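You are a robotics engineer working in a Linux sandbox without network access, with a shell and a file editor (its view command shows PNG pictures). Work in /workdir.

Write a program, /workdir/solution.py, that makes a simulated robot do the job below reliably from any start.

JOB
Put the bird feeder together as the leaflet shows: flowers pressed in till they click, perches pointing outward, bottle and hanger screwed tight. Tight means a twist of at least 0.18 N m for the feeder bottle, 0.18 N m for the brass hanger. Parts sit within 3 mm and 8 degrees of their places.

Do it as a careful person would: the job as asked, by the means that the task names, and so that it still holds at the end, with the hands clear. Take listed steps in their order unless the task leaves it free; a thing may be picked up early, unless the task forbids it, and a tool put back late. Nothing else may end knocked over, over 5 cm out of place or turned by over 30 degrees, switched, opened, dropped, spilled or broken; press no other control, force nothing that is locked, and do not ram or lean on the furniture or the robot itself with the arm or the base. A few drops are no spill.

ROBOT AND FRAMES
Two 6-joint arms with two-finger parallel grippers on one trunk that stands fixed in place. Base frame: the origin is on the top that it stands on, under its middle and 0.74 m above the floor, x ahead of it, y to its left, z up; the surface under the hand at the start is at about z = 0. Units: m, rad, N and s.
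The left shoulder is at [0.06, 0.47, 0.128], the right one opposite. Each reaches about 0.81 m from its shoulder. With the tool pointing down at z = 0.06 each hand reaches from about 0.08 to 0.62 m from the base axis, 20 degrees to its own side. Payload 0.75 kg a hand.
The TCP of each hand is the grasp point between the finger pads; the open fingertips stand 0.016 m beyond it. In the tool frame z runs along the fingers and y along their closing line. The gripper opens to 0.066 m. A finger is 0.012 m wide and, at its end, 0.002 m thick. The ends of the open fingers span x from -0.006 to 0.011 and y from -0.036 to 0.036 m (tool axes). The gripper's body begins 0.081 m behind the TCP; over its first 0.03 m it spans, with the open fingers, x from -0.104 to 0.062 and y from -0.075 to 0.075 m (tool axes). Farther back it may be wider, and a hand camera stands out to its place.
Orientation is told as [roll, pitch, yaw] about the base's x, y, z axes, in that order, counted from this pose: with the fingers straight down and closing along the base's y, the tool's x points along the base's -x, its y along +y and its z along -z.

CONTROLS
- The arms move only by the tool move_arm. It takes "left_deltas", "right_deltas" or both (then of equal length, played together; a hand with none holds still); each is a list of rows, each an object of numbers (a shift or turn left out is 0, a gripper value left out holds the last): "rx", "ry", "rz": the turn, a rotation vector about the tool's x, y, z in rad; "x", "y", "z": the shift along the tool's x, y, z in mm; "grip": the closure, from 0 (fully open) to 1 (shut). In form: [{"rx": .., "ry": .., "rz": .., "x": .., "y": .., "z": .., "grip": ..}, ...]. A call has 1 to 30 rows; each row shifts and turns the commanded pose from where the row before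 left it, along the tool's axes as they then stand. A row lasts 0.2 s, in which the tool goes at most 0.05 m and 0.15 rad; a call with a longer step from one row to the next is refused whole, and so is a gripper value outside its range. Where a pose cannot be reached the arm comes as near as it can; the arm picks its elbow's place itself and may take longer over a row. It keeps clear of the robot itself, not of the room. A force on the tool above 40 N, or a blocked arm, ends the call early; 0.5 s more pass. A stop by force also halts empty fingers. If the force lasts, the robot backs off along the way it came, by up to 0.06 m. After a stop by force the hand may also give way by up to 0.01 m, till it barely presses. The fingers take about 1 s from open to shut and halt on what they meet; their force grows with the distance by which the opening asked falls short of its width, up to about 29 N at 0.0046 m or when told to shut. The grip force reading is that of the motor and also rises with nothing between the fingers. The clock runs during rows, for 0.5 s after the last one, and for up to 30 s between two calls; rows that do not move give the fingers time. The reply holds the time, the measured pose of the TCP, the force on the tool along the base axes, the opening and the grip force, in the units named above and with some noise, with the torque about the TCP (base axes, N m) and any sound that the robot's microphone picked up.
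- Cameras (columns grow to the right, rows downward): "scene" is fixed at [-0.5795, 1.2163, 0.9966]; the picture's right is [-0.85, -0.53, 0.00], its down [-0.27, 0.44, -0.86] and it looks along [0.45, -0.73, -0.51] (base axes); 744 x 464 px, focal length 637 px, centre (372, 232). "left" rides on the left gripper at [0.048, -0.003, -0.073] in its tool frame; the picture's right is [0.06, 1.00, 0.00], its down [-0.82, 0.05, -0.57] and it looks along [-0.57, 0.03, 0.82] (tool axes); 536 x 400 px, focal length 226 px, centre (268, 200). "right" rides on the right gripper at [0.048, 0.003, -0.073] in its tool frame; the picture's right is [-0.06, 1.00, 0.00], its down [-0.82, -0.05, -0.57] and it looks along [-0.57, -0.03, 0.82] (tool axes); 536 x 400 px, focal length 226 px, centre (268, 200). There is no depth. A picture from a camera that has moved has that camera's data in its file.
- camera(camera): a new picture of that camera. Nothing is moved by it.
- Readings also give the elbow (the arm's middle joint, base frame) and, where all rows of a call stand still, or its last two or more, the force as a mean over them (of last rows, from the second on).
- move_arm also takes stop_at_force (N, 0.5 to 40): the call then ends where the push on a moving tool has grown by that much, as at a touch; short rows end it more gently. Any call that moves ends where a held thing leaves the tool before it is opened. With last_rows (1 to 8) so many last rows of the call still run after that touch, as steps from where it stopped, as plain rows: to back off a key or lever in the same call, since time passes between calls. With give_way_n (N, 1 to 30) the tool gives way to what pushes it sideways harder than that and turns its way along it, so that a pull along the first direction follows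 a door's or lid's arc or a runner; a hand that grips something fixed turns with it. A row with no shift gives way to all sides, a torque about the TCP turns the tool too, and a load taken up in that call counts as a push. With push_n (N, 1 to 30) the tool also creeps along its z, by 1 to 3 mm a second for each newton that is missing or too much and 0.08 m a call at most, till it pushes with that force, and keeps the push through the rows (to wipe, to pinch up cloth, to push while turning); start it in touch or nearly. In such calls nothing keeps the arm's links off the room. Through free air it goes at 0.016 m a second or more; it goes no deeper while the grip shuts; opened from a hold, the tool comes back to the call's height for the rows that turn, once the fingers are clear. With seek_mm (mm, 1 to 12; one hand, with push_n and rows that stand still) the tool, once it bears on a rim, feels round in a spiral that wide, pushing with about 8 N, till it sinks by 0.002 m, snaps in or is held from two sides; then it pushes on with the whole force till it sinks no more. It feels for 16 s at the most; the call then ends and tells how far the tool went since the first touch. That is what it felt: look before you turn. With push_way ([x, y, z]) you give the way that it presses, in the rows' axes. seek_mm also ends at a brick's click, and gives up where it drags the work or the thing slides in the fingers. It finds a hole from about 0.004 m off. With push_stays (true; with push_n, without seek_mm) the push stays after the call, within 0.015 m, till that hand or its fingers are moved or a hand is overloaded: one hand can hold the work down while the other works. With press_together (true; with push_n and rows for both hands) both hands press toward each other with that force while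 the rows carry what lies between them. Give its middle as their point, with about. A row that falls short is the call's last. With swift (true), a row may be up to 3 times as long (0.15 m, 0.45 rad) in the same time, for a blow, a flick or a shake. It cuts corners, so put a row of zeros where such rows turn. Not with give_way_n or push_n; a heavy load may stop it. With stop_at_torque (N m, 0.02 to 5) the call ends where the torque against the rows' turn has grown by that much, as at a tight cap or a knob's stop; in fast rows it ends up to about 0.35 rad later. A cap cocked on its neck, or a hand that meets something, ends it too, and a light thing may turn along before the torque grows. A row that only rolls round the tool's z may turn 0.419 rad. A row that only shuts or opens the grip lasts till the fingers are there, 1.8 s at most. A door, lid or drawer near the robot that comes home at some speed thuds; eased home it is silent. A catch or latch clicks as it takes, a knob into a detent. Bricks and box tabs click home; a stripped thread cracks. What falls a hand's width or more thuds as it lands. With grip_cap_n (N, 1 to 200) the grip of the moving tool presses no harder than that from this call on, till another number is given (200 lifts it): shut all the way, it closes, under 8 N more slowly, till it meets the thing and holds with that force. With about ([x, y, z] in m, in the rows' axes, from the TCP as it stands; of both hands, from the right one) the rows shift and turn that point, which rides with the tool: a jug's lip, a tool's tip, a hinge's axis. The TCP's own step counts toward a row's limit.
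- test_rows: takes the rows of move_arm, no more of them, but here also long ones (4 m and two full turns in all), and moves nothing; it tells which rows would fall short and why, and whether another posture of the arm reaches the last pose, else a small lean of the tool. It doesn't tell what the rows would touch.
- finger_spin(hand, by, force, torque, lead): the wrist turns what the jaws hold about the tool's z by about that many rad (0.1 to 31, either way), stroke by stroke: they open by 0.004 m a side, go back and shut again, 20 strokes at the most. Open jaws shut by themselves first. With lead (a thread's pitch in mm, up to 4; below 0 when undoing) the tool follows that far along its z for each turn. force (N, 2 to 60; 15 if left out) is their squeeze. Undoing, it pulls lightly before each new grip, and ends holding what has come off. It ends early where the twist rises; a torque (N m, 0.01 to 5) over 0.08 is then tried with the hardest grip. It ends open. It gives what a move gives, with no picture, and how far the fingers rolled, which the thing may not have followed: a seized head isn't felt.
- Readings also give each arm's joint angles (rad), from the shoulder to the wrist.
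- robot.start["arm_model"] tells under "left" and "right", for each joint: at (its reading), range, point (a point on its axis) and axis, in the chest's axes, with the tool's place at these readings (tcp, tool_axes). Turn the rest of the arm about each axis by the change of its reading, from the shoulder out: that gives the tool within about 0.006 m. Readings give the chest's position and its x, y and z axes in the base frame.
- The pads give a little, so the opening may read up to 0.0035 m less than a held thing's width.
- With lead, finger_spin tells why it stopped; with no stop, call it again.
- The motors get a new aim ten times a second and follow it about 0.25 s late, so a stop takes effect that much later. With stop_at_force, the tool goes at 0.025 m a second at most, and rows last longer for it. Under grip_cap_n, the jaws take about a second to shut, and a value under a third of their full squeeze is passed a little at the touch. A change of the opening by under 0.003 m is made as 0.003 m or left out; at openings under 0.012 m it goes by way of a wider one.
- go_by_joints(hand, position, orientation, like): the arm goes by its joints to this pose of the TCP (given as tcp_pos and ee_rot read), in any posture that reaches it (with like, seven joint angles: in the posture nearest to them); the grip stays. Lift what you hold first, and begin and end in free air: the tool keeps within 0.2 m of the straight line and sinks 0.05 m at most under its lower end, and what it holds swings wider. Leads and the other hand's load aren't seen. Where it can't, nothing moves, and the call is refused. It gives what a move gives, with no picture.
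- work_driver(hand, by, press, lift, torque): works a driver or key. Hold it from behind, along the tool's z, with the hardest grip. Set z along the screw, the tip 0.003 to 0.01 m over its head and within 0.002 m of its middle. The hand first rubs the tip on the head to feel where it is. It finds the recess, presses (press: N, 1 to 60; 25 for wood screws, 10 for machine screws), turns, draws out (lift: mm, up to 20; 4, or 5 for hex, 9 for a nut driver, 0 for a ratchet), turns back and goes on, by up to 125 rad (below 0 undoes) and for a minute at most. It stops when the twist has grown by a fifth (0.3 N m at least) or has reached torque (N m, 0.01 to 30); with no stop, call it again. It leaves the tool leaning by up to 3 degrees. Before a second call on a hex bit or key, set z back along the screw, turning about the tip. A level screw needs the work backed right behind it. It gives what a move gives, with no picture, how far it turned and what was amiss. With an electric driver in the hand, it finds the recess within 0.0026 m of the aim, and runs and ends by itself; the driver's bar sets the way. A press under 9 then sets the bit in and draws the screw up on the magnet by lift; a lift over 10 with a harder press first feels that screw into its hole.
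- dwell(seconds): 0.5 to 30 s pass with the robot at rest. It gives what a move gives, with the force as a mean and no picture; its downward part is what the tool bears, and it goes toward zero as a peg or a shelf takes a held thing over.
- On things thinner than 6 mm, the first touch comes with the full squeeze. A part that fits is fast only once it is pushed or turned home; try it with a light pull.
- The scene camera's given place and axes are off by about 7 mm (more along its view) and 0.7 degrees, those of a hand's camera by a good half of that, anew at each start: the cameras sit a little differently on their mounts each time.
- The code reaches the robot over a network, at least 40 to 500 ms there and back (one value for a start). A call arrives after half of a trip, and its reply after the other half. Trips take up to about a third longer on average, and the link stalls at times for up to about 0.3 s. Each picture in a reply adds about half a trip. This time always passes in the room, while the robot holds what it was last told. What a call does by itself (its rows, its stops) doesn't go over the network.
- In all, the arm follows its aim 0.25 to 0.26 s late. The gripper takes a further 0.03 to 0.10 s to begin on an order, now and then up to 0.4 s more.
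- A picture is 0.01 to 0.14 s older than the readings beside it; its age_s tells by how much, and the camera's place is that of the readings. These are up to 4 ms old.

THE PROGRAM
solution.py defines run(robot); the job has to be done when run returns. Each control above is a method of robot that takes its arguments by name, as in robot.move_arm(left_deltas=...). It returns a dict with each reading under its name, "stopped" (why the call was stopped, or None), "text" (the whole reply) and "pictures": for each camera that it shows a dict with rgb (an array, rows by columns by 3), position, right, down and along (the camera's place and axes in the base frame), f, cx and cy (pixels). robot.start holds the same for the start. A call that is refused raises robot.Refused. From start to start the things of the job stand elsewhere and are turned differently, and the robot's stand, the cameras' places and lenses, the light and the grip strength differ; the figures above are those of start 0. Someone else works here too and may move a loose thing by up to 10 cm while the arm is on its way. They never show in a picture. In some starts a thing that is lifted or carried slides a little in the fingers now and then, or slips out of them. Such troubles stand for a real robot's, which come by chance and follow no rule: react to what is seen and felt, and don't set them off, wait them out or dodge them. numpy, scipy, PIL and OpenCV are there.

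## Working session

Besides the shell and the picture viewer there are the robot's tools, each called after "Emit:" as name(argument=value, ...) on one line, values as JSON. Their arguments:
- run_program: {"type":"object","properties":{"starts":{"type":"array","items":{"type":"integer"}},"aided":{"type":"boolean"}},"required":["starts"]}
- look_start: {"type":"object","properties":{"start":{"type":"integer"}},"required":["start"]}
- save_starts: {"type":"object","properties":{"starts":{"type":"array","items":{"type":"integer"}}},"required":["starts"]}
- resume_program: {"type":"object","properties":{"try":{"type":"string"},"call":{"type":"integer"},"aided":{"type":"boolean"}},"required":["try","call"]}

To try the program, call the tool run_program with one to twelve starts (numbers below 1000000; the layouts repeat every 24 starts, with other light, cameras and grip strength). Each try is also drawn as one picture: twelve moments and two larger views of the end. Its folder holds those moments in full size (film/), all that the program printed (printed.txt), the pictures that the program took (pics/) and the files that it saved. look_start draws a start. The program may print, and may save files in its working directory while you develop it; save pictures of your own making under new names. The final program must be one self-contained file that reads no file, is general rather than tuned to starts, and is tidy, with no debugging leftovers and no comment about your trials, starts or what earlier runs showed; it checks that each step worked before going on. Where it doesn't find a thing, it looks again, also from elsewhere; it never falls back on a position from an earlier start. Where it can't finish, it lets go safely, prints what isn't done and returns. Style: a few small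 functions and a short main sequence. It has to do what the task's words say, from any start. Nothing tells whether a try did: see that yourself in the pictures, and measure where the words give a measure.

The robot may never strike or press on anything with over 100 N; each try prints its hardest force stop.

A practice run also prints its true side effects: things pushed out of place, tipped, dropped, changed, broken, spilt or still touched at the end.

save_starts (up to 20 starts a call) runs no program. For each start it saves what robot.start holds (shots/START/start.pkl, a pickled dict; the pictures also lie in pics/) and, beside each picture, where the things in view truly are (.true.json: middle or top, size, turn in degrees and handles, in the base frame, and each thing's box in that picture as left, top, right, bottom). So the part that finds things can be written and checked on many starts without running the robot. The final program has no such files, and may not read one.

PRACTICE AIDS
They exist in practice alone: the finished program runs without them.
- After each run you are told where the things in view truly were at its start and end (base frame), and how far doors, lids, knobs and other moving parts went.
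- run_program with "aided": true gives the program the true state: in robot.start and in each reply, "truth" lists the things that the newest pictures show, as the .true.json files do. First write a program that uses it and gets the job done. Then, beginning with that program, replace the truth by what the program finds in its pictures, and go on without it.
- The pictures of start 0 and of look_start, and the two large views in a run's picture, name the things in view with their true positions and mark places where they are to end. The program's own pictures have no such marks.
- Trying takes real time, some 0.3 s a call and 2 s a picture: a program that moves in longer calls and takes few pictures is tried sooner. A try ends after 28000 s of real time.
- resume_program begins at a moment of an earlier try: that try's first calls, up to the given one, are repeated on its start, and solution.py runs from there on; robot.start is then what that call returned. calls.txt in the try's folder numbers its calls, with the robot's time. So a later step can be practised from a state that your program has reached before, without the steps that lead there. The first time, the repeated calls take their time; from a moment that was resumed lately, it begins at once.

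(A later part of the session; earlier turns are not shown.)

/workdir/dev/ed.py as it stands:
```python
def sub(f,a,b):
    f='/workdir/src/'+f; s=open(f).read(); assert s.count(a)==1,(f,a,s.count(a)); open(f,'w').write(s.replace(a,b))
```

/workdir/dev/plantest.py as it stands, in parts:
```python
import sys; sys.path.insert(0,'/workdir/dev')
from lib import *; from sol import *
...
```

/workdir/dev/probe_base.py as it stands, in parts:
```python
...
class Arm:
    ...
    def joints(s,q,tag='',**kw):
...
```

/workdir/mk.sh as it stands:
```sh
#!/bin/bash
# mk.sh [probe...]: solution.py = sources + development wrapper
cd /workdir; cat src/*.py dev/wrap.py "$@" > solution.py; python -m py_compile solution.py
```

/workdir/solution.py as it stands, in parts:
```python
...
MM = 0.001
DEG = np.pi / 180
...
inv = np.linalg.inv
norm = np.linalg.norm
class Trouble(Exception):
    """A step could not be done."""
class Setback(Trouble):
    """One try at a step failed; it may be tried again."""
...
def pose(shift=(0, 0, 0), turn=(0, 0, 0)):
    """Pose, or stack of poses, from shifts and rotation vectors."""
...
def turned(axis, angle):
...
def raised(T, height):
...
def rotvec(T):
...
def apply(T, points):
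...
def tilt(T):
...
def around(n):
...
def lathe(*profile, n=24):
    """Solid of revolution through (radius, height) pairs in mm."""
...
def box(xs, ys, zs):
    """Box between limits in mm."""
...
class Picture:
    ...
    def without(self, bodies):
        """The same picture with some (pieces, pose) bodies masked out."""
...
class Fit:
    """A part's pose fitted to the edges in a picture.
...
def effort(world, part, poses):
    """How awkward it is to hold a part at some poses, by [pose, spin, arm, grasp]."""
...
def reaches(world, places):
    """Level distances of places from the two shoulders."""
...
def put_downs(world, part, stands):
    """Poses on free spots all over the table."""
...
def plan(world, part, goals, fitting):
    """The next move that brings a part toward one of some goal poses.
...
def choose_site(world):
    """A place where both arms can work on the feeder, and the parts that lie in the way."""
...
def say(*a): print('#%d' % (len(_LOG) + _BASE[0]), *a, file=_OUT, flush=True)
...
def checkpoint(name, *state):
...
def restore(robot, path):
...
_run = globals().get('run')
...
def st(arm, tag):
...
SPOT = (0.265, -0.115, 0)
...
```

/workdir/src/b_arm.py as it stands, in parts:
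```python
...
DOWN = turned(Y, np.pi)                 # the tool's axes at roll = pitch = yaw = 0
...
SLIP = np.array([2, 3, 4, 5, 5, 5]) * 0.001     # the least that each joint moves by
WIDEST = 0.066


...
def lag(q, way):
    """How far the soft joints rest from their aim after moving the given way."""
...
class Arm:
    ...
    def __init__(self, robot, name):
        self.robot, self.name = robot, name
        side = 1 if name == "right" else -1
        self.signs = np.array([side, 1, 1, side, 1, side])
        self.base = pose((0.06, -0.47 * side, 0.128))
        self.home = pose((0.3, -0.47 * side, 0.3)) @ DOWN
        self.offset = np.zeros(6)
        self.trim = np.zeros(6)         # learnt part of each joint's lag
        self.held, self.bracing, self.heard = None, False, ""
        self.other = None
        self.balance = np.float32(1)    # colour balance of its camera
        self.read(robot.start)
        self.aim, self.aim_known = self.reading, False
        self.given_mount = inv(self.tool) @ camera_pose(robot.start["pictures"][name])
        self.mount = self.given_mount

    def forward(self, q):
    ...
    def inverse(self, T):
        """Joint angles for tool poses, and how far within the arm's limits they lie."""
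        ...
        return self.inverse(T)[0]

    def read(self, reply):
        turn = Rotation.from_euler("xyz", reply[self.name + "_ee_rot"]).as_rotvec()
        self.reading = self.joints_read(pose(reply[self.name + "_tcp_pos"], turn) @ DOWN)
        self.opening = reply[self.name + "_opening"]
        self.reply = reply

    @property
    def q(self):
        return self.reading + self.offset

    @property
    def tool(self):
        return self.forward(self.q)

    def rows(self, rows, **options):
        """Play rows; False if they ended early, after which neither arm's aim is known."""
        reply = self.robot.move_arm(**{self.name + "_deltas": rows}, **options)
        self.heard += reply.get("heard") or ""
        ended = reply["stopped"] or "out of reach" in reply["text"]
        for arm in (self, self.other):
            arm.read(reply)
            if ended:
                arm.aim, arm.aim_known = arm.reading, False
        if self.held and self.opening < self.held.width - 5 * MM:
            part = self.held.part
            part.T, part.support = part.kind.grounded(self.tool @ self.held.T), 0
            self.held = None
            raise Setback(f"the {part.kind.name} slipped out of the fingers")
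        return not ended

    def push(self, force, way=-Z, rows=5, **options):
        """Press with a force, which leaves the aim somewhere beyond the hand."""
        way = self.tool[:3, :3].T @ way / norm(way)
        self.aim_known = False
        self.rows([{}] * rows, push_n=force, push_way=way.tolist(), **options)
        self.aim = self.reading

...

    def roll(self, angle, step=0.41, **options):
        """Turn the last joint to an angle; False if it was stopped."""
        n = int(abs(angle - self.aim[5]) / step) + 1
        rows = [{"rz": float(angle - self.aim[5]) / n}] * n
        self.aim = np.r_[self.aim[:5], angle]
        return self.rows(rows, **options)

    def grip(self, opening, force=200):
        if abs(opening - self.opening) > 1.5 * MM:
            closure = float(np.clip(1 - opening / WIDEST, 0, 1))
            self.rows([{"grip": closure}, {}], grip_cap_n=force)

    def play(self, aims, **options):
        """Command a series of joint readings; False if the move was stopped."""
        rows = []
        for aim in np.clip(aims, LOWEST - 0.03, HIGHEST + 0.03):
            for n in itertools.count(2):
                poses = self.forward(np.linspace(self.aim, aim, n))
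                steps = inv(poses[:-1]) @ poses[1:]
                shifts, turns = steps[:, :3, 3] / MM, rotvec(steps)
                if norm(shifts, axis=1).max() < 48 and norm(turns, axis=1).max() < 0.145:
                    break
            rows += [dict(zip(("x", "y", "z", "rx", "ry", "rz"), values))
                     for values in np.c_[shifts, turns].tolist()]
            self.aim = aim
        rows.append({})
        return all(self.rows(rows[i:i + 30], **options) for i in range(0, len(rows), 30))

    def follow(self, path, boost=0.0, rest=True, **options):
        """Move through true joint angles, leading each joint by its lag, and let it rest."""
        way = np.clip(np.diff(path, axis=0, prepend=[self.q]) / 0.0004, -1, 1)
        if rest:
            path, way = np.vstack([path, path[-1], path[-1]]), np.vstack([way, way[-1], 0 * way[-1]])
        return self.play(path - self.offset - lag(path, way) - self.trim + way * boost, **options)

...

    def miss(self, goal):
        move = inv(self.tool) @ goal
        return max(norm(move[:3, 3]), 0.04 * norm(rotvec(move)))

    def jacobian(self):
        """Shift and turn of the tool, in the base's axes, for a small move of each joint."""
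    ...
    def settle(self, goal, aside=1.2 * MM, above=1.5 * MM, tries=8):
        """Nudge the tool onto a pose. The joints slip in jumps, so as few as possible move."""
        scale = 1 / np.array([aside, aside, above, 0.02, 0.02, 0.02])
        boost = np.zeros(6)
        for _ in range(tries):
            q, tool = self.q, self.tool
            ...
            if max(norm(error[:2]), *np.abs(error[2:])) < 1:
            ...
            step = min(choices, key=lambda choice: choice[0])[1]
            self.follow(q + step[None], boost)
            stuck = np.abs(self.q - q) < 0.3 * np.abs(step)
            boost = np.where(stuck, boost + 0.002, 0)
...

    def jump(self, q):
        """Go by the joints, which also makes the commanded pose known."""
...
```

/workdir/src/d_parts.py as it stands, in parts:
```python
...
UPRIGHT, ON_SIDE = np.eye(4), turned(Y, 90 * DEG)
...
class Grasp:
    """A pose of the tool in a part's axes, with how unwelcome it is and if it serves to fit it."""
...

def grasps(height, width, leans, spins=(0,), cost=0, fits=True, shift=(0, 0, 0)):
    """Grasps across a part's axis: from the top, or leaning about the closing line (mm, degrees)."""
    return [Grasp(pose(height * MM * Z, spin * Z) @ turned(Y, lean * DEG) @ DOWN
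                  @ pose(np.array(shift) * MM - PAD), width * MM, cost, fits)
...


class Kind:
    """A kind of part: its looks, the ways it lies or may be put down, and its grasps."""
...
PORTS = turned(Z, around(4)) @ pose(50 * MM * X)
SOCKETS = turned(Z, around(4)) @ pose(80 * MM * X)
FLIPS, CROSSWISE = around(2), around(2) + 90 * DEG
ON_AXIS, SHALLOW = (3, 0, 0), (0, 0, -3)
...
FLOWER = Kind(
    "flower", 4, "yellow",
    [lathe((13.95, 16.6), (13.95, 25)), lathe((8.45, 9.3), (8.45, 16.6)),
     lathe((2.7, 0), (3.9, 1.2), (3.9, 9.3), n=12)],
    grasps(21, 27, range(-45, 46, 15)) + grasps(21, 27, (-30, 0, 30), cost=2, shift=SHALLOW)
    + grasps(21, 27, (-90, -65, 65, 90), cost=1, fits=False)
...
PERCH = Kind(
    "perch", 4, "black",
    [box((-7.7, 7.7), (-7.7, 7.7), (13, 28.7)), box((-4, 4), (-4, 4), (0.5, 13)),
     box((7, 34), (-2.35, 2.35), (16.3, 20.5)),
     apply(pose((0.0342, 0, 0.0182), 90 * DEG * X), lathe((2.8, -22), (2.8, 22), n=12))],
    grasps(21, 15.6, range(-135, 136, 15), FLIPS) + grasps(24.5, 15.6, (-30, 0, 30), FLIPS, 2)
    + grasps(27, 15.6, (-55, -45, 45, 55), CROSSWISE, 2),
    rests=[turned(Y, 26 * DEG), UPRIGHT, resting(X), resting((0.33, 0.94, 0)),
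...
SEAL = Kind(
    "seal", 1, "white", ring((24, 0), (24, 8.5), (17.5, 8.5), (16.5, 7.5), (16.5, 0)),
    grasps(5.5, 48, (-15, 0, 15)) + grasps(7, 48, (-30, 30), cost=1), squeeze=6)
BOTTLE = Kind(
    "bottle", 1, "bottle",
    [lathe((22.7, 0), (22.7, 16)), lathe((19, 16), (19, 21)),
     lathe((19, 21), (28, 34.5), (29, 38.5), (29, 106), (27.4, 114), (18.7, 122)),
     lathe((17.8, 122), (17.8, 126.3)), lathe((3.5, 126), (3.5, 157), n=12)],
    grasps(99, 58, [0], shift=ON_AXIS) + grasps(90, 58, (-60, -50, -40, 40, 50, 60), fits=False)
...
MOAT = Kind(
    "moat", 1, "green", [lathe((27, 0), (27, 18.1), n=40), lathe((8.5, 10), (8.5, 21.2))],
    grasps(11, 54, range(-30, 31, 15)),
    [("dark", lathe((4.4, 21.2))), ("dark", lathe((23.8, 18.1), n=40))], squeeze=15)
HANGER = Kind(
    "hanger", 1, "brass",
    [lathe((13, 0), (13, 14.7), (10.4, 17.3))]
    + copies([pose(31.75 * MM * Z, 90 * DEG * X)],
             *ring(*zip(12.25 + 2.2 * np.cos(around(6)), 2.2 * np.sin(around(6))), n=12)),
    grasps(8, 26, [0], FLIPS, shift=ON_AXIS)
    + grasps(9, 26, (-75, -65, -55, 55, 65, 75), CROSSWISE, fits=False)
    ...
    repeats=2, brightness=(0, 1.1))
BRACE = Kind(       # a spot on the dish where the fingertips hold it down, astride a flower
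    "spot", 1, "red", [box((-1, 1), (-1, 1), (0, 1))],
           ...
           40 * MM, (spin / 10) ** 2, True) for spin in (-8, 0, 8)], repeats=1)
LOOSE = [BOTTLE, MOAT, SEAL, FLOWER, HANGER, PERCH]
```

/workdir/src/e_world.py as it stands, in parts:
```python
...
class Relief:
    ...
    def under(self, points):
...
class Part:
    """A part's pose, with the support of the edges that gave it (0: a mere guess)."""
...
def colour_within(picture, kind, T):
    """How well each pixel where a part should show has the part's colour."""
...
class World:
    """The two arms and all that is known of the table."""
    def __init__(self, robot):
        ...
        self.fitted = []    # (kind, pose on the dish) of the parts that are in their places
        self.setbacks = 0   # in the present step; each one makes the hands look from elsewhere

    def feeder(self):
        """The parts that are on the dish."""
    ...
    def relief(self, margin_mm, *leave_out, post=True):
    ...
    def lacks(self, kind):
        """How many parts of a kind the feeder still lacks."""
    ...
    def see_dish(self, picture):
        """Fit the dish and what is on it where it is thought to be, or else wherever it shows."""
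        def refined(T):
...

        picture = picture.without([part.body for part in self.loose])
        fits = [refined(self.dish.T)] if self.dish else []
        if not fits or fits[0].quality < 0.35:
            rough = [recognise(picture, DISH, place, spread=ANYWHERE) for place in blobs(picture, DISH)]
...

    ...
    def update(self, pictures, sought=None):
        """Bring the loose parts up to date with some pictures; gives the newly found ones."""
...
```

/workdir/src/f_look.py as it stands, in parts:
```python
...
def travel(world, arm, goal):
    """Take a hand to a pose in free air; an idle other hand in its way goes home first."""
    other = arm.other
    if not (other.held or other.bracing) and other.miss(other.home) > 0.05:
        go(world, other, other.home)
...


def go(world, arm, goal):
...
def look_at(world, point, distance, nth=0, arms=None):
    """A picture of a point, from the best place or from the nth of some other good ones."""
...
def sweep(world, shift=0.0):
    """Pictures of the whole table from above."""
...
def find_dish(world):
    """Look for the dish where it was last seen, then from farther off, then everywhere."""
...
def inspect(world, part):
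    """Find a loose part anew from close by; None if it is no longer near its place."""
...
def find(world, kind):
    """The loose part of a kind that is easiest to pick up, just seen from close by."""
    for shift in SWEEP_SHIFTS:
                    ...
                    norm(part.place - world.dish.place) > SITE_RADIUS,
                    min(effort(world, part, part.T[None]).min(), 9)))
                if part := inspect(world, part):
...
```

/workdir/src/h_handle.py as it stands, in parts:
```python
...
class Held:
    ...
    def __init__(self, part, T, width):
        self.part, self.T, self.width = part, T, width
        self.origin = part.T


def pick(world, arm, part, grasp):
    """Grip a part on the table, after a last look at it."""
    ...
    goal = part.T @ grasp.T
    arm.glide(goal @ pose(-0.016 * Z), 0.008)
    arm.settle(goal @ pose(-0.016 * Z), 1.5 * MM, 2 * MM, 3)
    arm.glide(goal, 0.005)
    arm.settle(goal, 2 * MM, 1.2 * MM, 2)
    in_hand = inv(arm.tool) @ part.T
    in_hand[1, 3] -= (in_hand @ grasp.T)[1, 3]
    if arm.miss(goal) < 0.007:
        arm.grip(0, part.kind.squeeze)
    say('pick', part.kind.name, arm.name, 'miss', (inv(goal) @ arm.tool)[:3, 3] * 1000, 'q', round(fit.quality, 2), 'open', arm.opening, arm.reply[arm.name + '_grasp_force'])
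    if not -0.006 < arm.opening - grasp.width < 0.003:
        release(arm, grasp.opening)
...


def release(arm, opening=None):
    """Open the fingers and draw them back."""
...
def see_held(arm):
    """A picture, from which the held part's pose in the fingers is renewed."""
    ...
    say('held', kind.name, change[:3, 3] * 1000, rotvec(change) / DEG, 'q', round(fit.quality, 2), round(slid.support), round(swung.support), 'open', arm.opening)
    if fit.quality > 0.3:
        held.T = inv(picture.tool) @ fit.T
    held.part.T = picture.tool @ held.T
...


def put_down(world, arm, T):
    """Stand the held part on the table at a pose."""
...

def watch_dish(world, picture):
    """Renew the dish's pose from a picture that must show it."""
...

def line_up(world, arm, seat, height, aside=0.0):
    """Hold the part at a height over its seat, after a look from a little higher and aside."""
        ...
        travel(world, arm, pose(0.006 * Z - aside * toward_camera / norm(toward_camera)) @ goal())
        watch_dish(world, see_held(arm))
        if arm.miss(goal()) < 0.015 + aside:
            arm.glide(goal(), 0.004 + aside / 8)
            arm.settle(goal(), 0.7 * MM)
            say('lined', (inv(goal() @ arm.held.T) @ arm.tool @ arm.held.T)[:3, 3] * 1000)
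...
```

```bash
cd /workdir && cp -r src src_v1 && cat > /tmp/e1.py <<'E'
import sys; sys.path.insert(0,'/workdir/dev')
from ed import sub
# ---- arms
sub('b_arm.py', "WIDEST = 0.066\n", "STIFFNESS = np.array([150, 275, 240, 50, 50, 15])   # of the joints, in N m per rad\nWIDEST = 0.066\n")
sub('b_arm.py', 'self.held, self.bracing, self.heard = None, False, ""', 'self.held, self.heard = None, ""')
s=open('/workdir/src/b_arm.py').read()
a=s.index('    def push(self'); b=s.index('    @property\n    def twist')
s=s[:a]+s[b:]
a=s.index('    def roll(self'); b=s.index('    def grip(self')
s=s[:a]+'''    def roll(self, angle):
        """Turn the last joint to an angle."""
        n = int(abs(angle - self.aim[5]) / 0.41) + 1
        rows = [{"rz": float(angle - self.aim[5]) / n}] * n
        self.aim = np.r_[self.aim[:5], angle]
        self.rows(rows)

'''+s[b:]
a=s.index('    def follow(self'); b=s.index('    def miss(self')
s=s[:a]+'''    def aims(self, path, boost=0.0):
        """What to command for a series of true joint angles: each joint is led by its lag."""
        way = np.clip(np.diff(path, axis=0, prepend=[self.q]) / 0.0004, -1, 1)
        return path - self.offset - lag(path, way) - self.trim + way * boost

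    def follow(self, path, boost=0.0):
        """Move through true joint angles and come to rest."""
        aims = self.aims(np.vstack([path, path[-1]]), boost)
        return self.play(np.insert(aims, -1, aims[-2], 0))

    def glide(self, goal, step=0.012):
        """Move the tool straight to a pose, by steps of the given length."""
        start = self.tool
        move = inv(start) @ goal
        n = int(max(norm(move[:3, 3]), 0.2 * norm(rotvec(move))) / step) + 1
        t = np.arange(1, n + 1)[:, None] / n
        return self.follow(self.inverse(start @ pose(t * move[:3, 3], t * rotvec(move)))[0])

    def sink(self, depth):
        """Go down step by step, till something holds the hand up; gives how much is left to go."""
        start, left = self.tool, []
        path = self.inverse(pose(-np.outer(np.arange(0.002, depth + 0.007, 0.002), Z)) @ start)[0]
        for aim in self.aims(path):
            free = self.play([aim])
            left.append(depth + (self.tool - start)[2, 3])
            if not free or left[-1] < 1 * MM or (len(left) > 2 and left[-3] - left[-1] < 1 * MM):
                break
        return left[-1]

    def bear(self, force):
        """Bear straight down on what the hand touches; 0 takes the strain out of the joints."""
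        aim = self.aims((self.q - force * self.jacobian()[2] / STIFFNESS)[None])[0]
        if self.aim_known:
            self.play(np.linspace(self.aim, np.r_[aim[:5], self.aim[5]], 2 + int(force / 7))[1:])

'''+s[b:]
open('/workdir/src/b_arm.py','w').write(s)
sub('b_arm.py', "def play(self, aims, **options):", "def play(self, aims):")
sub('b_arm.py', "self.rows(rows[i:i + 30], **options)", "self.rows(rows[i:i + 30])")
sub('b_arm.py', "            self.follow(q + step[None], boost)\n", "            if not self.follow(q + step[None], boost):\n                break\n")
# ---- parts
sub('d_parts.py', '''    grasps(21, 15.6, range(-135, 136, 15), FLIPS) + grasps(24.5, 15.6, (-30, 0, 30), FLIPS, 2)
    + grasps(27, 15.6, (-55, -45, 45, 55), CROSSWISE, 2),''',
'''    grasps(21, 15.6, [*range(-135, 46, 15), 135]) + grasps(21, 15.6, range(-45, 136, 15), [np.pi])
    + grasps(24.5, 15.6, (-30, 0, 30), FLIPS, 2)
    + grasps(27, 15.6, (-55, -45, 45, 55), CROSSWISE, 2, shift=SHALLOW),''')
sub('d_parts.py', '("dark", lathe((23.8, 18.1), n=40))], squeeze=15)', '("dark", lathe((23.8, 18.1), n=40))],\n    squeeze=15, firm=True)')
sub('d_parts.py', 'grasps(8, 26, [0], FLIPS, shift=ON_AXIS)', 'grasps(6.5, 26, [0], FLIPS, shift=ON_AXIS)')
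s=open('/workdir/src/d_parts.py').read()
a=s.index('BRACE = Kind('); b=s.index('LOOSE = [')
s=s[:a]+'''SPOT = Kind(        # a place to touch with the fingertips
    "spot", 1, "red", [box((-1, 1), (-1, 1), (0, 1))], grasps(4.4, 0, range(-40, 41, 20)))
'''+s[b:]
open('/workdir/src/d_parts.py','w').write(s)
# ---- world
sub('e_world.py', '''        fits = [refined(self.dish.T)] if self.dish else []
        if not fits or fits[0].quality < 0.35:''',
'''        turns = [0] if self.lacks(BOTTLE) else np.arange(-30, 46, 15) * DEG   # screwing may turn it
        fits = [refined(self.dish.T @ turned(Z, turn)) for turn in turns if self.dish]
        if all(fit.quality < 0.35 for fit in fits):''')
sub('f_look.py', "if not (other.held or other.bracing) and other.miss", "if not other.held and other.miss")
sub('f_look.py', '''                    min(effort(world, part, part.T[None]).min(), 9)))''',
'''                    min(effort(world, part, part.T[None]).min(), 9) - 2 * (tilt(part.T) > 1)))''')
sub('f_look.py', '''    """The loose part of a kind that is easiest to pick up, just seen from close by."""''',
'''    """The loose part of a kind to take next, just seen from close by.

    Parts next to the dish come first, then those that lie awkwardly, while most seats are free.
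    """''')
# ---- handling
sub('h_handle.py', '''    arm.glide(goal @ pose(-0.016 * Z), 0.008)
    arm.settle(goal @ pose(-0.016 * Z), 1.5 * MM, 2 * MM, 3)
    arm.glide(goal, 0.005)
    arm.settle(goal, 2 * MM, 1.2 * MM, 2)
''','''    if arm.glide(goal @ pose(-0.016 * Z), 0.008):
        arm.settle(goal @ pose(-0.016 * Z), 1.5 * MM, 2 * MM, 3)
    if arm.aim_known and arm.glide(goal, 0.005):
        arm.settle(goal, 2 * MM, 1.2 * MM, 2)
''')
sub('h_handle.py', "    if arm.miss(goal) < 0.007:\n", "    if arm.aim_known and arm.miss(goal) < 0.007:\n")
sub('h_handle.py', '''        self.origin = part.T
''','''        self.origin, self.seen = part.T, True
''')
sub('h_handle.py', '''    if fit.quality > 0.3:
        held.T =''','''    held.seen = fit.quality > 0.27
    if held.seen:
        held.T =''')
sub('h_handle.py', '''def watch_dish(world, picture):''','''def drag(world, part):
    """Draw a part that cannot be gripped toward open ground, under the closed fingertips."""
    ways = turned(Z, around(16))[:, :3, 0]
    room = world.relief(0, part).room(part.place + np.multiply.outer((0.02, 0.04, 0.06), ways))
    spot = np.r_[part.place[:2], world.relief(2).under(part.place)]
    touch = Part(SPOT, None)
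    costs = (effort(world, touch, pose([spot])) + effort(world, touch, pose(spot + 0.06 * ways))
             - 60 * np.minimum(room, 0.05).sum(0)[:, None, None, None])
    if costs.min() < np.inf:
        i, s, j, k = np.unravel_index(costs.argmin(), costs.shape)
        arm = world.arms[j]
        arm.grip(0)
        travel(world, arm, pose(spot + 0.012 * Z) @ SPOT.spins[s] @ SPOT.grasps[k].T)
        arm.sink(spot[2] + 0.01)
        path = arm.inverse(pose(np.linspace(0, 0.06, 9)[1:, None] * ways[i] - 0.003 * Z) @ arm.tool)[0]
        arm.play(arm.aims(path))
        arm.glide(raised(arm.tool, 0.03))
        say('dragged', part.kind.name, spot * 1000, ways[i], arm.name)


def take(world, part, goals, fitting):
    """Pick a part up for its next move toward some goals; gives what plan() does, less the grasp."""
    try:
        arm, grasp, T, goal = plan(world, part, goals, fitting)
    except Blocked:
        if part is not world.dish:
            drag(world, part)
        raise
    say('plan', part.kind.name, part.place * 1000, round(tilt(part.T) / DEG), arm.name, 'tilts', round(180 - tilt(part.T @ grasp.T) / DEG), round(180 - tilt(T @ grasp.T) / DEG), goal, T[:3, 3] * 1000)
    pick(world, arm, part, grasp)
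    return arm, T, goal


def watch_dish(world, picture):''')
sub('h_handle.py', '''        watch_dish(world, see_held(arm))
''','''        watch_dish(world, see_held(arm))
        if not arm.held.seen:
            break
''')
E
python /tmp/e1.py && cat > src/i_fit.py <<'E'
# ---------------------------------------------------------------- putting parts on the dish

NEAR_BY = pose(MM * np.array([(0, 0, 0), (0, 0, 0), (1.2, 0, 0), (-0.6, 1, 0), (-0.6, -1, 0)]))
PITCH = {BOTTLE: 3 * MM, HANGER: 1.5 * MM}
STARTED = 7 * MM        # how far a threaded part is from its seat after its first turn
STROKE = 2.8            # the wrist rolls between plus and minus this angle
TIGHT = 0.32            # the twist to reach: 0.18 N m, the wrist's own friction and a margin
SEATED = (1.5 * MM, 1.5 * MM, 4 * MM, 2 * DEG, 2 * DEG, 4 * DEG)


def lower(world, arm, seat):
    """Let the held part sink till it is on its seat or held up; gives its height over the seat."""
    height = arm.sink((arm.tool @ arm.held.T - world.dish.T @ seat)[2, 3])
    say('lower', (inv(world.dish.T @ seat) @ arm.tool @ arm.held.T)[:3, 3] * 1000, arm.reply[arm.name + '_ft_force'])
    return height


def height_over(world, arm, seat):
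    """How far a picture shows the held part to be above its seat."""
    watch_dish(world, see_held(arm))
    off = inv(world.dish.T @ seat) @ arm.held.part.T
    say('over', off[:3, 3] * 1000, rotvec(off) / DEG)
    if not arm.held.seen:
        raise Setback(f"the {arm.held.part.kind.name} has turned in the fingers")
    return off[2, 3]


def press_in(world, arm, seat):
    """Press the held flower into its port till it clicks."""
    for near in NEAR_BY:
        line_up(world, arm, seat @ near, 0.014)
        arm.heard = ""
        if lower(world, arm, seat) < 0.008:
            for force in (16, 24, 30):
                if "snap" not in arm.heard:
                    arm.bear(force)
                    say('bear', force, (inv(world.dish.T @ seat) @ arm.tool @ arm.held.T)[:3, 3] * 1000, arm.reply[arm.name + '_ft_force'])
            arm.bear(0)
            if "snap" in arm.heard or height_over(world, arm, seat) < 0.002:
                return
        arm.glide(raised(arm.tool, 0.012))
    raise Setback("the flower does not click in")


def set_in(world, arm, seat, rim, enough, aside=0.0):
    """Set the held part into or over its mate, whose rim it meets at a height above its seat."""
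    for near in NEAR_BY:
        line_up(world, arm, seat @ near, rim + 0.005, aside)
        if lower(world, arm, seat) < rim - 0.005:
            arm.bear(0)
            if height_over(world, arm, seat) < enough:
                return
        arm.glide(raised(world.dish.T @ seat, rim + 0.008) @ inv(arm.held.T), 0.006)
    raise Setback(f"the {arm.held.part.kind.name} does not go down to its seat")


def start_thread(world, arm, seat, aside=0.0):
    """Set the held part on its thread and give it a first turn about its own axis."""
    kind = arm.held.part.kind
    seat = raised(seat, -STARTED)
    seat = seat @ turned(Z, arm.inverse(world.dish.T @ seat @ inv(arm.held.T))[0][5] + STROKE)
    for near in NEAR_BY:
        line_up(world, arm, seat @ near, 0.015, aside)
        if tilt(arm.tool) < 172 * DEG:
            break
        lower(world, arm, seat)
        arm.bear(8)
        part, start, before = arm.tool @ arm.held.T, arm.aim, arm.tool[2, 3]
        st(arm, 'borne')
        turns = turned(Z, -np.linspace(0, STROKE - arm.aim[5], 41)[1:])
        aims = start + arm.inverse(part @ turns @ inv(arm.held.T))[0] - arm.q
        arm.play(aims)
        st(arm, 'first turn')
        sunk, twist = before - arm.tool[2, 3], arm.twist
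        if twist < 0.2 and (height_over(world, arm, seat) < 0.008 or sunk > 0.6 * PITCH[kind]):
            arm.bear(0)
            return
        arm.play([*aims[::-1], start])
        arm.glide(raised(arm.tool, 0.012), 0.003)
    raise Setback(f"the thread of the {kind.name} does not take")


def over_axis(world, arm, height):
    """The upright tool pose at a height on the feeder's axis, with the wrist rolled as it is."""
    q = arm.inverse(world.dish.T @ pose(height * Z) @ DOWN)[0]
    return arm.forward(np.r_[q[:5], np.clip(arm.q[5], -STROKE, STROKE)])


def regrip(world, arm, height, grasp):
    """Centre the open hand on the feeder's axis, roll the wrist back and grip."""
    watch_dish(world, arm.picture())
    goal = over_axis(world, arm, height)
    if arm.miss(goal) > 0.012:
        arm.settle(raised(goal, (arm.tool - goal)[2, 3]), tries=3)
    arm.glide(goal, 0.008)
    arm.settle(goal, tries=3)
    say('regrip miss', (inv(goal) @ arm.tool)[:3, 3] * 1000)
    arm.roll(-STROKE)
    arm.grip(0)
    st(arm, 'regripped')
    if not arm.aim_known or abs(arm.opening - grasp.width) > 0.005:
        raise Setback("the part to be screwed on was not gripped as meant")


def stroke(arm):
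    """Turn the gripped part forward while bearing down on it; False once it resists."""
    arm.bear(10)
    for angle in np.linspace(arm.aim[5], STROKE - 0.3, 6)[1:]:
        arm.roll(angle)
        st(arm, 'stroke')
        if arm.twist > 0.17:
            return False
    return True


def tighten(arm):
    """Turn on by small steps, pressing the dish to the table; True once the twist is reached."""
    arm.bear(24)
    for step in range(6):
        arm.roll(min(arm.aim[5] + max(TIGHT + 0.08 - arm.twist, 0.05) * (0.07 + 0.03 * step), 2.9))
        st(arm, 'tighten')
        if arm.twist > TIGHT:
            return True
    return False


def screw_tight(world, kind, seat):
    """Screw the last part down to its seat, stroke by stroke, and tighten it."""
    def height():
        return (world.fitted[-1][1] @ grasp.T)[2, 3]

    grasp = kind.grasps[0]
    arm = min(world.arms, key=lambda arm: norm(world.dish.place - arm.base[:3, 3])
              + 0.05 * arm.miss(over_axis(world, arm, height())))
    arm.grip(grasp.opening)
    travel(world, arm, over_axis(world, arm, height() + 0.04))
    try:
        for _ in range(12):
            regrip(world, arm, height(), grasp)
            free = stroke(arm)
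            left = (world.fitted[-1][1] - seat)[2, 3] - 0.85 * PITCH[kind]
            world.fitted[-1] = kind, raised(seat, max(left, 0) * free)
            tight = not free and tighten(arm)
            arm.bear(0)
            if tight:
                return
            arm.grip(grasp.opening)
    finally:
        release(arm, grasp.opening)
    raise Trouble(f"the {kind.name} does not get tight")


def in_place(world, picture, kind, seat):
    """Whether a picture shows a fitted part on its seat; None if it does not tell."""
    dish = world.see_dish(picture)
    if not dish:
        return None
    world.dish.T, T = dish.T, dish.T @ seat
    picture = picture.without([part.body for part in world.feeder()
                               if kind is PERCH and part.kind in (BOTTLE, MOAT)])
    fit = Fit(picture, kind, T, SEATED, 8, T)
    colour = colour_within(picture, kind, T)
    say('in place', kind.name, (inv(T) @ fit.T)[:3, 3] * 1000, rotvec(inv(T) @ fit.T) / DEG, round(fit.quality, 2), round(fit.support), 'colour', len(colour) and colour.mean().round(2), 'dish', round(dish.quality, 2))
    if fit.quality > 0.35 and fit.support > 15:
        return bool(norm((fit.T - T)[:3, 3]) < 4 * MM)
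    return False if len(colour) > 50 and colour.mean() < 0.25 else None


def review(world, picture, fitted):
    """Count some fitted parts as loose again if pictures from several sides speak against them."""
    for entry in fitted:
        kind, seat = entry
        verdicts = [in_place(world, picture, kind, seat)]
        for nth in range(3):
            if not any(verdicts):
                view = look_at(world, apply(world.dish.T @ seat, kind.centre), 0.2, nth)
                verdicts.append(in_place(world, view, kind, seat))
        if not any(verdicts) and verdicts.count(False) >= 2:
            world.fitted = [other for other in world.fitted if other is not entry]
            world.loose.append(Part(kind, world.dish.T @ seat))
            raise Setback(f"a {kind.name} did not stay in its place")


def check_perches(world):
    """The perches only rest in their sockets, so they are looked at again after other work."""
    review(world, find_dish(world), [entry for entry in world.fitted if entry[0] is PERCH])


E
cat > src/j_job.py <<'E'
# ---------------------------------------------------------------- the job

SEATS = {       # in the leaflet's order; threaded parts as they sit after their first turn
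    FLOWER: raised(PORTS, 26.2 * MM),
    PERCH: raised(SOCKETS, 11.6 * MM),
    SEAL: pose([25 * MM * Z]),
    BOTTLE: pose([(32.5 * MM + STARTED) * Z]),
    MOAT: pose([158.8 * MM * Z]),
    HANGER: pose((180 * MM + STARTED) * Z, np.outer(around(12), Z)),
}
FASTEN = {
    FLOWER: press_in,
    PERCH: functools.partial(set_in, rim=0.013, enough=0.003),
    SEAL: functools.partial(set_in, rim=0.019, enough=0.01),
    BOTTLE: start_thread,
    MOAT: functools.partial(set_in, rim=0.031, enough=0.008, aside=0.042),
    HANGER: functools.partial(start_thread, aside=0.03),
}


def move(world, part, goals):
    """Move a part on the table toward one of some poses."""
    arm, T, _ = take(world, part, goals, False)
    put_down(world, arm, T)


def put_aside(world, part):
    if part := inspect(world, part):
        move(world, part, put_downs(world, part, [part.T]))


def position_dish(world):
    """Bring the dish to where both arms can work on it, clearing that place first."""
    for _ in range(10):
        world.site, in_the_way = choose_site(world)
        say('site', world.site * 1000, [p.kind.name for p in in_the_way])
        if in_the_way:
            put_aside(world, in_the_way[0])
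            continue
        world.update([find_dish(world)])
        if norm((world.dish.place - world.site)[:2]) < 0.01:
            return
        move(world, world.dish, pose(world.site) @ turned(Z, around(12)))
    raise Setback("the dish could not be brought within reach")


def fetch(world, kind):
    """Take a part of a kind in a grip that serves to fit it; gives the arm and the seat."""
    taken = [T[:3, 3] for fitted, T in world.fitted if fitted is kind]
    seats = np.array([T for T in SEATS[kind] if all(norm(T[:3, 3] - place) > 0.01 for place in taken)])
    for _ in range(6):
        part = find(world, kind)
        arm, T, goal = take(world, part, world.dish.T @ seats, True)
        if goal is not None:
            return arm, inv(world.dish.T) @ T
        put_down(world, arm, T)
    raise Setback(f"the {kind.name} could not be got into the right grip")


def mount(world, kind):
    """Add one part of a kind to the feeder."""
    place = world.dish.place
    astray = norm((place - world.site)[:2]) > 0.025 or reaches(world, place).min() > 0.502
    if astray and world.lacks(BOTTLE):
        position_dish(world)
    arm, seat = fetch(world, kind)
    FASTEN[kind](world, arm, seat)
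    part = arm.held.part
    if kind is HANGER:
        seat = seat @ turned(Z, np.arctan2(*(inv(world.dish.T @ seat) @ part.T)[1::-1, 0]))
    release(arm)
    world.loose.remove(part)
    world.fitted.append((kind, seat))
    review(world, arm.picture(), world.fitted[-1:])


def free_hands(world):
    """Put what is held back where it was taken from."""
    for arm in world.arms:
        if arm.held:
            put_down(world, arm, arm.held.origin)


def recover(world):
    """Free the hands, and find the dish and any part that has got lost."""
    free_hands(world)
    picture = find_dish(world)
    world.loose = [part for part in world.loose if part.support]
    world.update([picture])
    if len(world.loose) < sum(map(world.lacks, LOOSE)):
        world.update(sweep(world))


def persist(world, step, *args):
    """Do a step, with some more tries after setbacks."""
    for world.setbacks in range(8):
        try:
            if world.setbacks and step is not survey:
                recover(world)
            return step(world, *args)
        except Setback as setback:
            print("Setback:", setback)
            say('SETBACK', setback)
    raise Trouble("there were too many setbacks")


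def assemble(world):
    """Add the parts in the leaflet's order, going back for any that has come off."""
    for _ in range(20):
        kind = next(filter(world.lacks, SEATS), None)
        if not kind:
            return
        checkpoint(kind.name + str(kind.count - world.lacks(kind)), world)
        persist(world, mount, kind)
        if kind in PITCH:
            world.slack = kind
            persist(world, screw_tight, kind, raised(world.fitted[-1][1], -STARTED))
            world.slack = None
        if kind in (PERCH, BOTTLE, HANGER) and not world.lacks(kind):
            persist(world, check_perches)
    raise Trouble("parts keep coming off")


def withdraw(world):
    """Let go safely and take both hands clear."""
    for _ in range(3):
        try:
            free_hands(world)
            for arm in sorted(world.arms, key=lambda arm: arm.miss(arm.home), reverse=True):
                go(world, arm, arm.home)
            return
        except (Trouble, world.robot.Refused) as trouble:
            print("While withdrawing:", trouble)


def run(robot):
    world = World(robot)
    try:
        for arm in world.arms:
            arm.jump(arm.inverse(arm.home)[0])
        persist(world, survey)
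        persist(world, position_dish)
        assemble(world)
        print("The feeder is put together.")
    except (Trouble, robot.Refused) as trouble:
        undone = [f"{world.lacks(kind)} x {kind.name} not fitted" for kind in SEATS if world.lacks(kind)]
        undone += [f"{world.slack.name} not tight"] if world.slack else []
        print(f"Stopped, as {trouble}: {', '.join(undone) or 'the last check is not done'}.")
        say('TROUBLE', trouble)
    withdraw(world)
E
python - <<'E'
import sys; sys.path.insert(0,'/workdir/dev')
from ed import sub
sub('e_world.py', "        self.setbacks = 0 ", "        self.slack = None   # the kind of a fitted part that is not screwed tight yet\n        self.setbacks = 0 ")
E
cat > dev/pr.py <<'E'
RESUME = open('/workdir/dev/resume.txt').read().strip()
def probe(robot):
    if robot.start['t'] < 1: return _run(robot)
    world, = restore(robot, RESUME)
    for arm in world.arms: arm.robot = robot
    try:
        assemble(world)
        print("The feeder is put together.")
    except (Trouble, robot.Refused) as trouble:
        say('TROUBLE', trouble)
    withdraw(world)
E
./mk.sh dev/pr.py; python -m pyflakes solution.py 2>/dev/null | head; ls /tmp/cal*.pkl /tmp/loose*.pkl | tr '\n' ' '; cd dev; time python plantest.py 4 5 20
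```

```text
/tmp/cal0.pkl /tmp/cal11.pkl /tmp/cal12.pkl /tmp/cal13.pkl /tmp/cal15.pkl /tmp/cal20.pkl /tmp/cal3.pkl /tmp/cal4.pkl /tmp/cal5.pkl /tmp/cal9.pkl /tmp/loose0.pkl /tmp/loose11.pkl /tmp/loose12.pkl /tmp/loose13.pkl /tmp/loose15.pkl /tmp/loose20.pkl /tmp/loose3.pkl /tmp/loose4.pkl /tmp/loose5.pkl /tmp/loose9.pkl == 4 [ 0.311 -0.005  0.022] [ 0.23 -0.01  0.  ] []
  dish [311.  -5.] t0 right tilt 15 -> 15 8 [230. -10.   0.] t0 cpu 0.1
  flower [485. 156.] t1 left tilt 15 -> 15 2 [255.  33.  26.] t0 cpu 0.2
  flower [469. 245.] t0 left tilt 15 -> 15 2 [255.  33.  26.] t0 cpu 0.2
  flower [440. 192.] t180 left tilt 45 -> 50 None [439. 179.  13.] t85 cpu 1.4
  flower [445. 190.] t0 left tilt 15 -> 15 2 [255.  33.  26.] t0 cpu 0.2
  flower [539. 377.] t180 left tilt 45 -> 50 None [496. 381.  13.] t85 cpu 1.5
  flower [490. 370.] t0 left tilt 15 -> 15 2 [255.  33.  26.] t0 cpu 0.2
  perch [ 444. -410.] t26 right tilt 26 -> 0 1 [299. -50.  12.] t0 cpu 0.1
  perch [ 341. -332.] t90 right tilt 48 -> 51 None [ 323. -375.    1.] t26 cpu 0.9
  perch [ 340. -365.] t26 right tilt 26 -> 0 1 [299. -50.  12.] t0 cpu 0.1
  there is no way to move the perch [ 273. -146.   23.] t90 inf 0.13705659275192206
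  there is no way to move the perch [ 140. -280.   22.] t90 inf 0.13705659275192206
  seal [192. 244.] t1 left tilt 1 -> 0 0 [230. -10.  25.] t0 cpu 0.1
  bottle [261. 458.] t91 left tilt 34 -> 60 None [265. 460.   0.] t0 cpu 1.0
  bottle [265. 460.] t0 left tilt 0 -> 0 0 [230. -10.  39.] t0 cpu 0.1
  moat [ 88. 276.] t1 left tilt 14 -> 15 0 [230. -10. 159.] t0 cpu 0.1
  hanger [ 202. -447.] t108 right tilt 27 -> 27 None [ 295. -478.   17.] t108 cpu 1.0
  hanger [ 295. -500.] t108 right tilt 43 -> 50 None [ 295. -494.    3.] t15 cpu 1.0
  hanger [ 295. -500.] t0 right tilt 0 -> 0 2 [230. -10. 187.] t0 cpu 0.1
== 5 [0.458 0.106 0.023] [0.22 0.06 0.  ] ['flower']
  flower [273. 132.] t0 left tilt 15 -> 15 0 [325. 190.   0.] t0 cpu 0.5
  dish [458. 106.] t0 left tilt 15 -> 15 5 [220.  60.   0.] t0 cpu 0.1
  flower [527. 285.] t0 left tilt 15 -> 15 3 [245. 103.  26.] t0 cpu 0.2
  flower [325. 190.] t0 left tilt 15 -> 15 3 [245. 103.  26.] t0 cpu 0.2
  flower [187. 354.] t0 left tilt 15 -> 15 3 [245. 103.  26.] t0 cpu 0.2
  flower [111. 216.] t0 left tilt 15 -> 15 0 [177.  85.  26.] t0 cpu 0.2
  perch [461. -74.] t25 right tilt 25 -> 0 2 [289.  20.  12.] t0 cpu 0.1
  perch [ 202. -316.] t26 right tilt 4 -> 30 0 [151. 100.  12.] t0 cpu 0.9
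  perch [ 205. -152.] t91 right tilt 40 -> 59 None [ 195. -292.    1.] t26 cpu 0.8
  perch [ 205. -275.] t26 right tilt 26 -> 0 2 [289.  20.  12.] t0 cpu 0.1
  perch [ 554. -239.] t26 right tilt 26 -> 0 2 [289.  20.  12.] t0 cpu 0.1
  seal [413. 331.] t1 left tilt 1 -> 0 0 [220.  60.  25.] t0 cpu 0.1
  bottle [465. 492.] t90 left tilt 30 -> 60 None [460. 490.   0.] t0 cpu 1.0
  bottle [460. 490.] t0 left tilt 0 -> 0 0 [220.  60.  40.] t0 cpu 0.1
  moat [224. 522.] t1 left tilt 16 -> 15 0 [220.  60. 159.] t0 cpu 0.1
  hanger [ 334. -382.] t109 right tilt 44 -> 50 None [457. 140.   3.] t15 cpu 1.1
  hanger [460. 145.] t0 left tilt 0 -> 0 0 [220.  60. 187.] t0 cpu 0.1
== 20 [ 0.483 -0.003  0.024] [ 0.23 -0.05  0.  ] ['flower']
  flower [ 292. -112.] t0 right tilt 15 -> 15 0 [ 235. -215.    0.] t0 cpu 0.5
  dish [483.  -3.] t0 right tilt 45 -> 45 5 [230. -50.   0.] t0 cpu 0.1
  flower [304.  76.] t0 left tilt 15 -> 15 3 [255.  -7.  26.] t0 cpu 0.2
  flower [ 235. -215.] t0 right tilt 15 -> 15 1 [205. -93.  26.] t0 cpu 0.2
  flower [183. 198.] t0 left tilt 15 -> 15 3 [255.  -7.  26.] t0 cpu 0.2
  perch [ 155. -336.] t26 right tilt 4 -> 30 2 [299. -90.  12.] t0 cpu 0.8
  perch [182.  91.] t26 left tilt 26 -> 0 0 [161. -10.  12.] t0 cpu 0.1
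  there is no way to move the perch [ 356. -298.   12.] t166 inf 0.13991053624186373
  perch [ 230. -292.] t26 right tilt 26 -> 0 2 [299. -90.  12.] t0 cpu 0.1
  seal [420. 181.] t0 left tilt 0 -> 0 0 [230. -50.  25.] t0 cpu 0.1
  bottle [463. 317.] t89 left tilt 39 -> 50 None [ 115. -215.    0.] t0 cpu 1.0
  bottle [ 115. -215.] t0 right tilt 0 -> 0 0 [230. -50.  40.] t0 cpu 0.1
  moat [289. 484.] t1 left tilt 15 -> 15 0 [230. -50. 159.] t0 cpu 0.1
  hanger [ 346. -420.] t108 right tilt 43 -> 50 None [ 337. -420.    3.] t15 cpu 0.9
  hanger [ 340. -425.] t0 right tilt 0 -> 0 7 [230. -50. 187.] t0 cpu 0.1
real	0m20.821s
user	0m20.698s
sys	0m0.256s
```

```bash
cd /workdir && python - <<'E'
import sys; sys.path.insert(0,'/workdir/dev')
from ed import sub
sub('d_parts.py', '''def grasps(height, width, leans, spins=(0,), cost=0, fits=True, shift=(0, 0, 0)):
    """Grasps across a part's axis: from the top, or leaning about the closing line (mm, degrees)."""
    return [Grasp(pose(height * MM * Z, spin * Z) @ turned(Y, lean * DEG) @ DOWN''',
'''def grasps(height, width, leans, spins=(0,), cost=0, fits=True, shift=(0, 0, 0), axis=UPRIGHT):
    """Grasps across an axis: from the top, or leaning about the closing line (mm, degrees)."""
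    return [Grasp(axis @ pose(height * MM * Z, spin * Z) @ turned(Y, lean * DEG) @ DOWN''')
sub('d_parts.py', '''CROSSWISE, 2, shift=SHALLOW),''', '''CROSSWISE, 2, shift=SHALLOW)
    + grasps(33, 5.6, (-20, 0, 20), CROSSWISE, 1, False, axis=pose(18.2 * MM * Z) @ ON_SIDE),''')
sub('h_handle.py', "if not -0.006 < arm.opening - grasp.width < 0.003:", "if not -0.004 < arm.opening - grasp.width < 0.003:")
sub('b_arm.py', "self.opening < self.held.width - 5 * MM:", "self.opening < self.held.width - 3.5 * MM:")
E
cd dev; time python plantest.py 4 9 | grep perch; cd ..; ./mk.sh dev/pr.py; cat dev/resume.txt
```

```text
  perch [ 444. -410.] t26 right tilt 26 -> 0 1 [299. -50.  12.] t0 cpu 0.1
  perch [ 341. -332.] t90 right tilt 48 -> 51 None [ 323. -375.    1.] t26 cpu 1.1
  perch [ 340. -365.] t26 right tilt 26 -> 0 1 [299. -50.  12.] t0 cpu 0.1
  perch [ 273. -146.] t90 right tilt 20 -> 20 None [ 342. -133.    8.] t90 cpu 1.0
  perch [ 355. -140.] t90 right tilt 45 -> 45 1 [299. -50.  12.] t0 cpu 0.1
  perch [ 140. -280.] t90 right tilt 20 -> 20 None [ 130. -305.    8.] t90 cpu 1.1
  perch [ 115. -305.] t90 right tilt 45 -> 45 1 [299. -50.  12.] t0 cpu 0.1
  perch [157. -30.] t25 right tilt 40 -> 15 1 [231.  50.  12.] t0 cpu 0.1
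  perch [390. -87.] t2 right tilt 29 -> 30 2 [340.  21.  12.] t0 cpu 1.1
  perch [ 272. -291.] t26 right tilt 41 -> 15 2 [340.  21.  12.] t0 cpu 0.1
  perch [ 540. -169.] t26 right tilt 41 -> 15 2 [340.  21.  12.] t0 cpu 0.1
018_start2/ck_bottle0.pkl
real	0m19.414s
user	0m19.340s
sys	0m0.250s
```

Emit:
resume_program(try="018_start2", call=323, aided=true)

```text
start 2: the program ran to its end; ended at 1356 s after 277 calls; force stops 0; side effects: none; picture: runs/022_start2/film.png
truly, at the start (base frame, m): feeder dish middle [0.221, 0.004, 0.022], turned 85.0 degrees; black perch middle [0.298, -0.396, 0.008], turned -59.0 degrees; black perch middle [0.117, -0.167, 0.008], turned 13.0 degrees; black perch middle [0.526, -0.152, 0.008], turned -142.0 degrees; black perch middle [0.501, 0.021, 0.008], turned 111.0 degrees; white seal middle [0.091, 0.259, 0.005], turned -61.0 degrees; green ant moat middle [0.488, 0.373, 0.011], turned 59.0 degrees; yellow flower middle [0.375, -0.005, 0.013], turned -73.0 degrees; yellow flower middle [0.429, 0.234, 0.013], turned 138.0 degrees; yellow flower middle [0.239, 0.403, 0.013], turned 44.0 degrees; yellow flower middle [0.372, 0.044, 0.013], turned -95.0 degrees; feeder bottle middle [0.488, 0.13, 0.029], turned -12.0 degrees; brass hanger middle [0.205, -0.334, 0.009], turned -3.0 degrees; perch holder middle [0.33, -0.235, 0.009], turned -90.0 degrees; flower holder middle [0.28, 0.21, 0.008], turned -90.0 degrees; leaflet middle [0.718, 0.037, 0.133], turned -86.0 degrees
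truly, at the end (base frame, m): feeder dish middle [0.221, -0.019, 0.022], turned -139.0 degrees; black perch middle [0.158, 0.052, 0.025], turned 133.0 degrees; black perch middle [0.151, -0.082, 0.025], turned -138.0 degrees; black perch middle [0.293, 0.045, 0.025], turned 41.0 degrees; white seal middle [0.222, -0.02, 0.028], turned -9.0 degrees; green ant moat middle [0.221, -0.019, 0.169], turned 143.0 degrees; yellow flower middle [0.255, -0.056, 0.039], turned 102.0 degrees; yellow flower middle [0.259, 0.014, 0.039], turned 122.0 degrees; yellow flower middle [0.184, -0.052, 0.039], turned 111.0 degrees; yellow flower middle [0.188, 0.019, 0.039], turned 92.0 degrees; feeder bottle middle [0.221, -0.019, 0.111], turned -16.0 degrees; brass hanger middle [0.221, -0.019, 0.203], turned 20.0 degrees; perch holder middle [0.33, -0.235, 0.009], turned -90.0 degrees; flower holder middle [0.28, 0.21, 0.008], turned -90.0 degrees
The feeder is put together.
calls 277 pics 35 t 1356.0 cpu 30 MB 187
```

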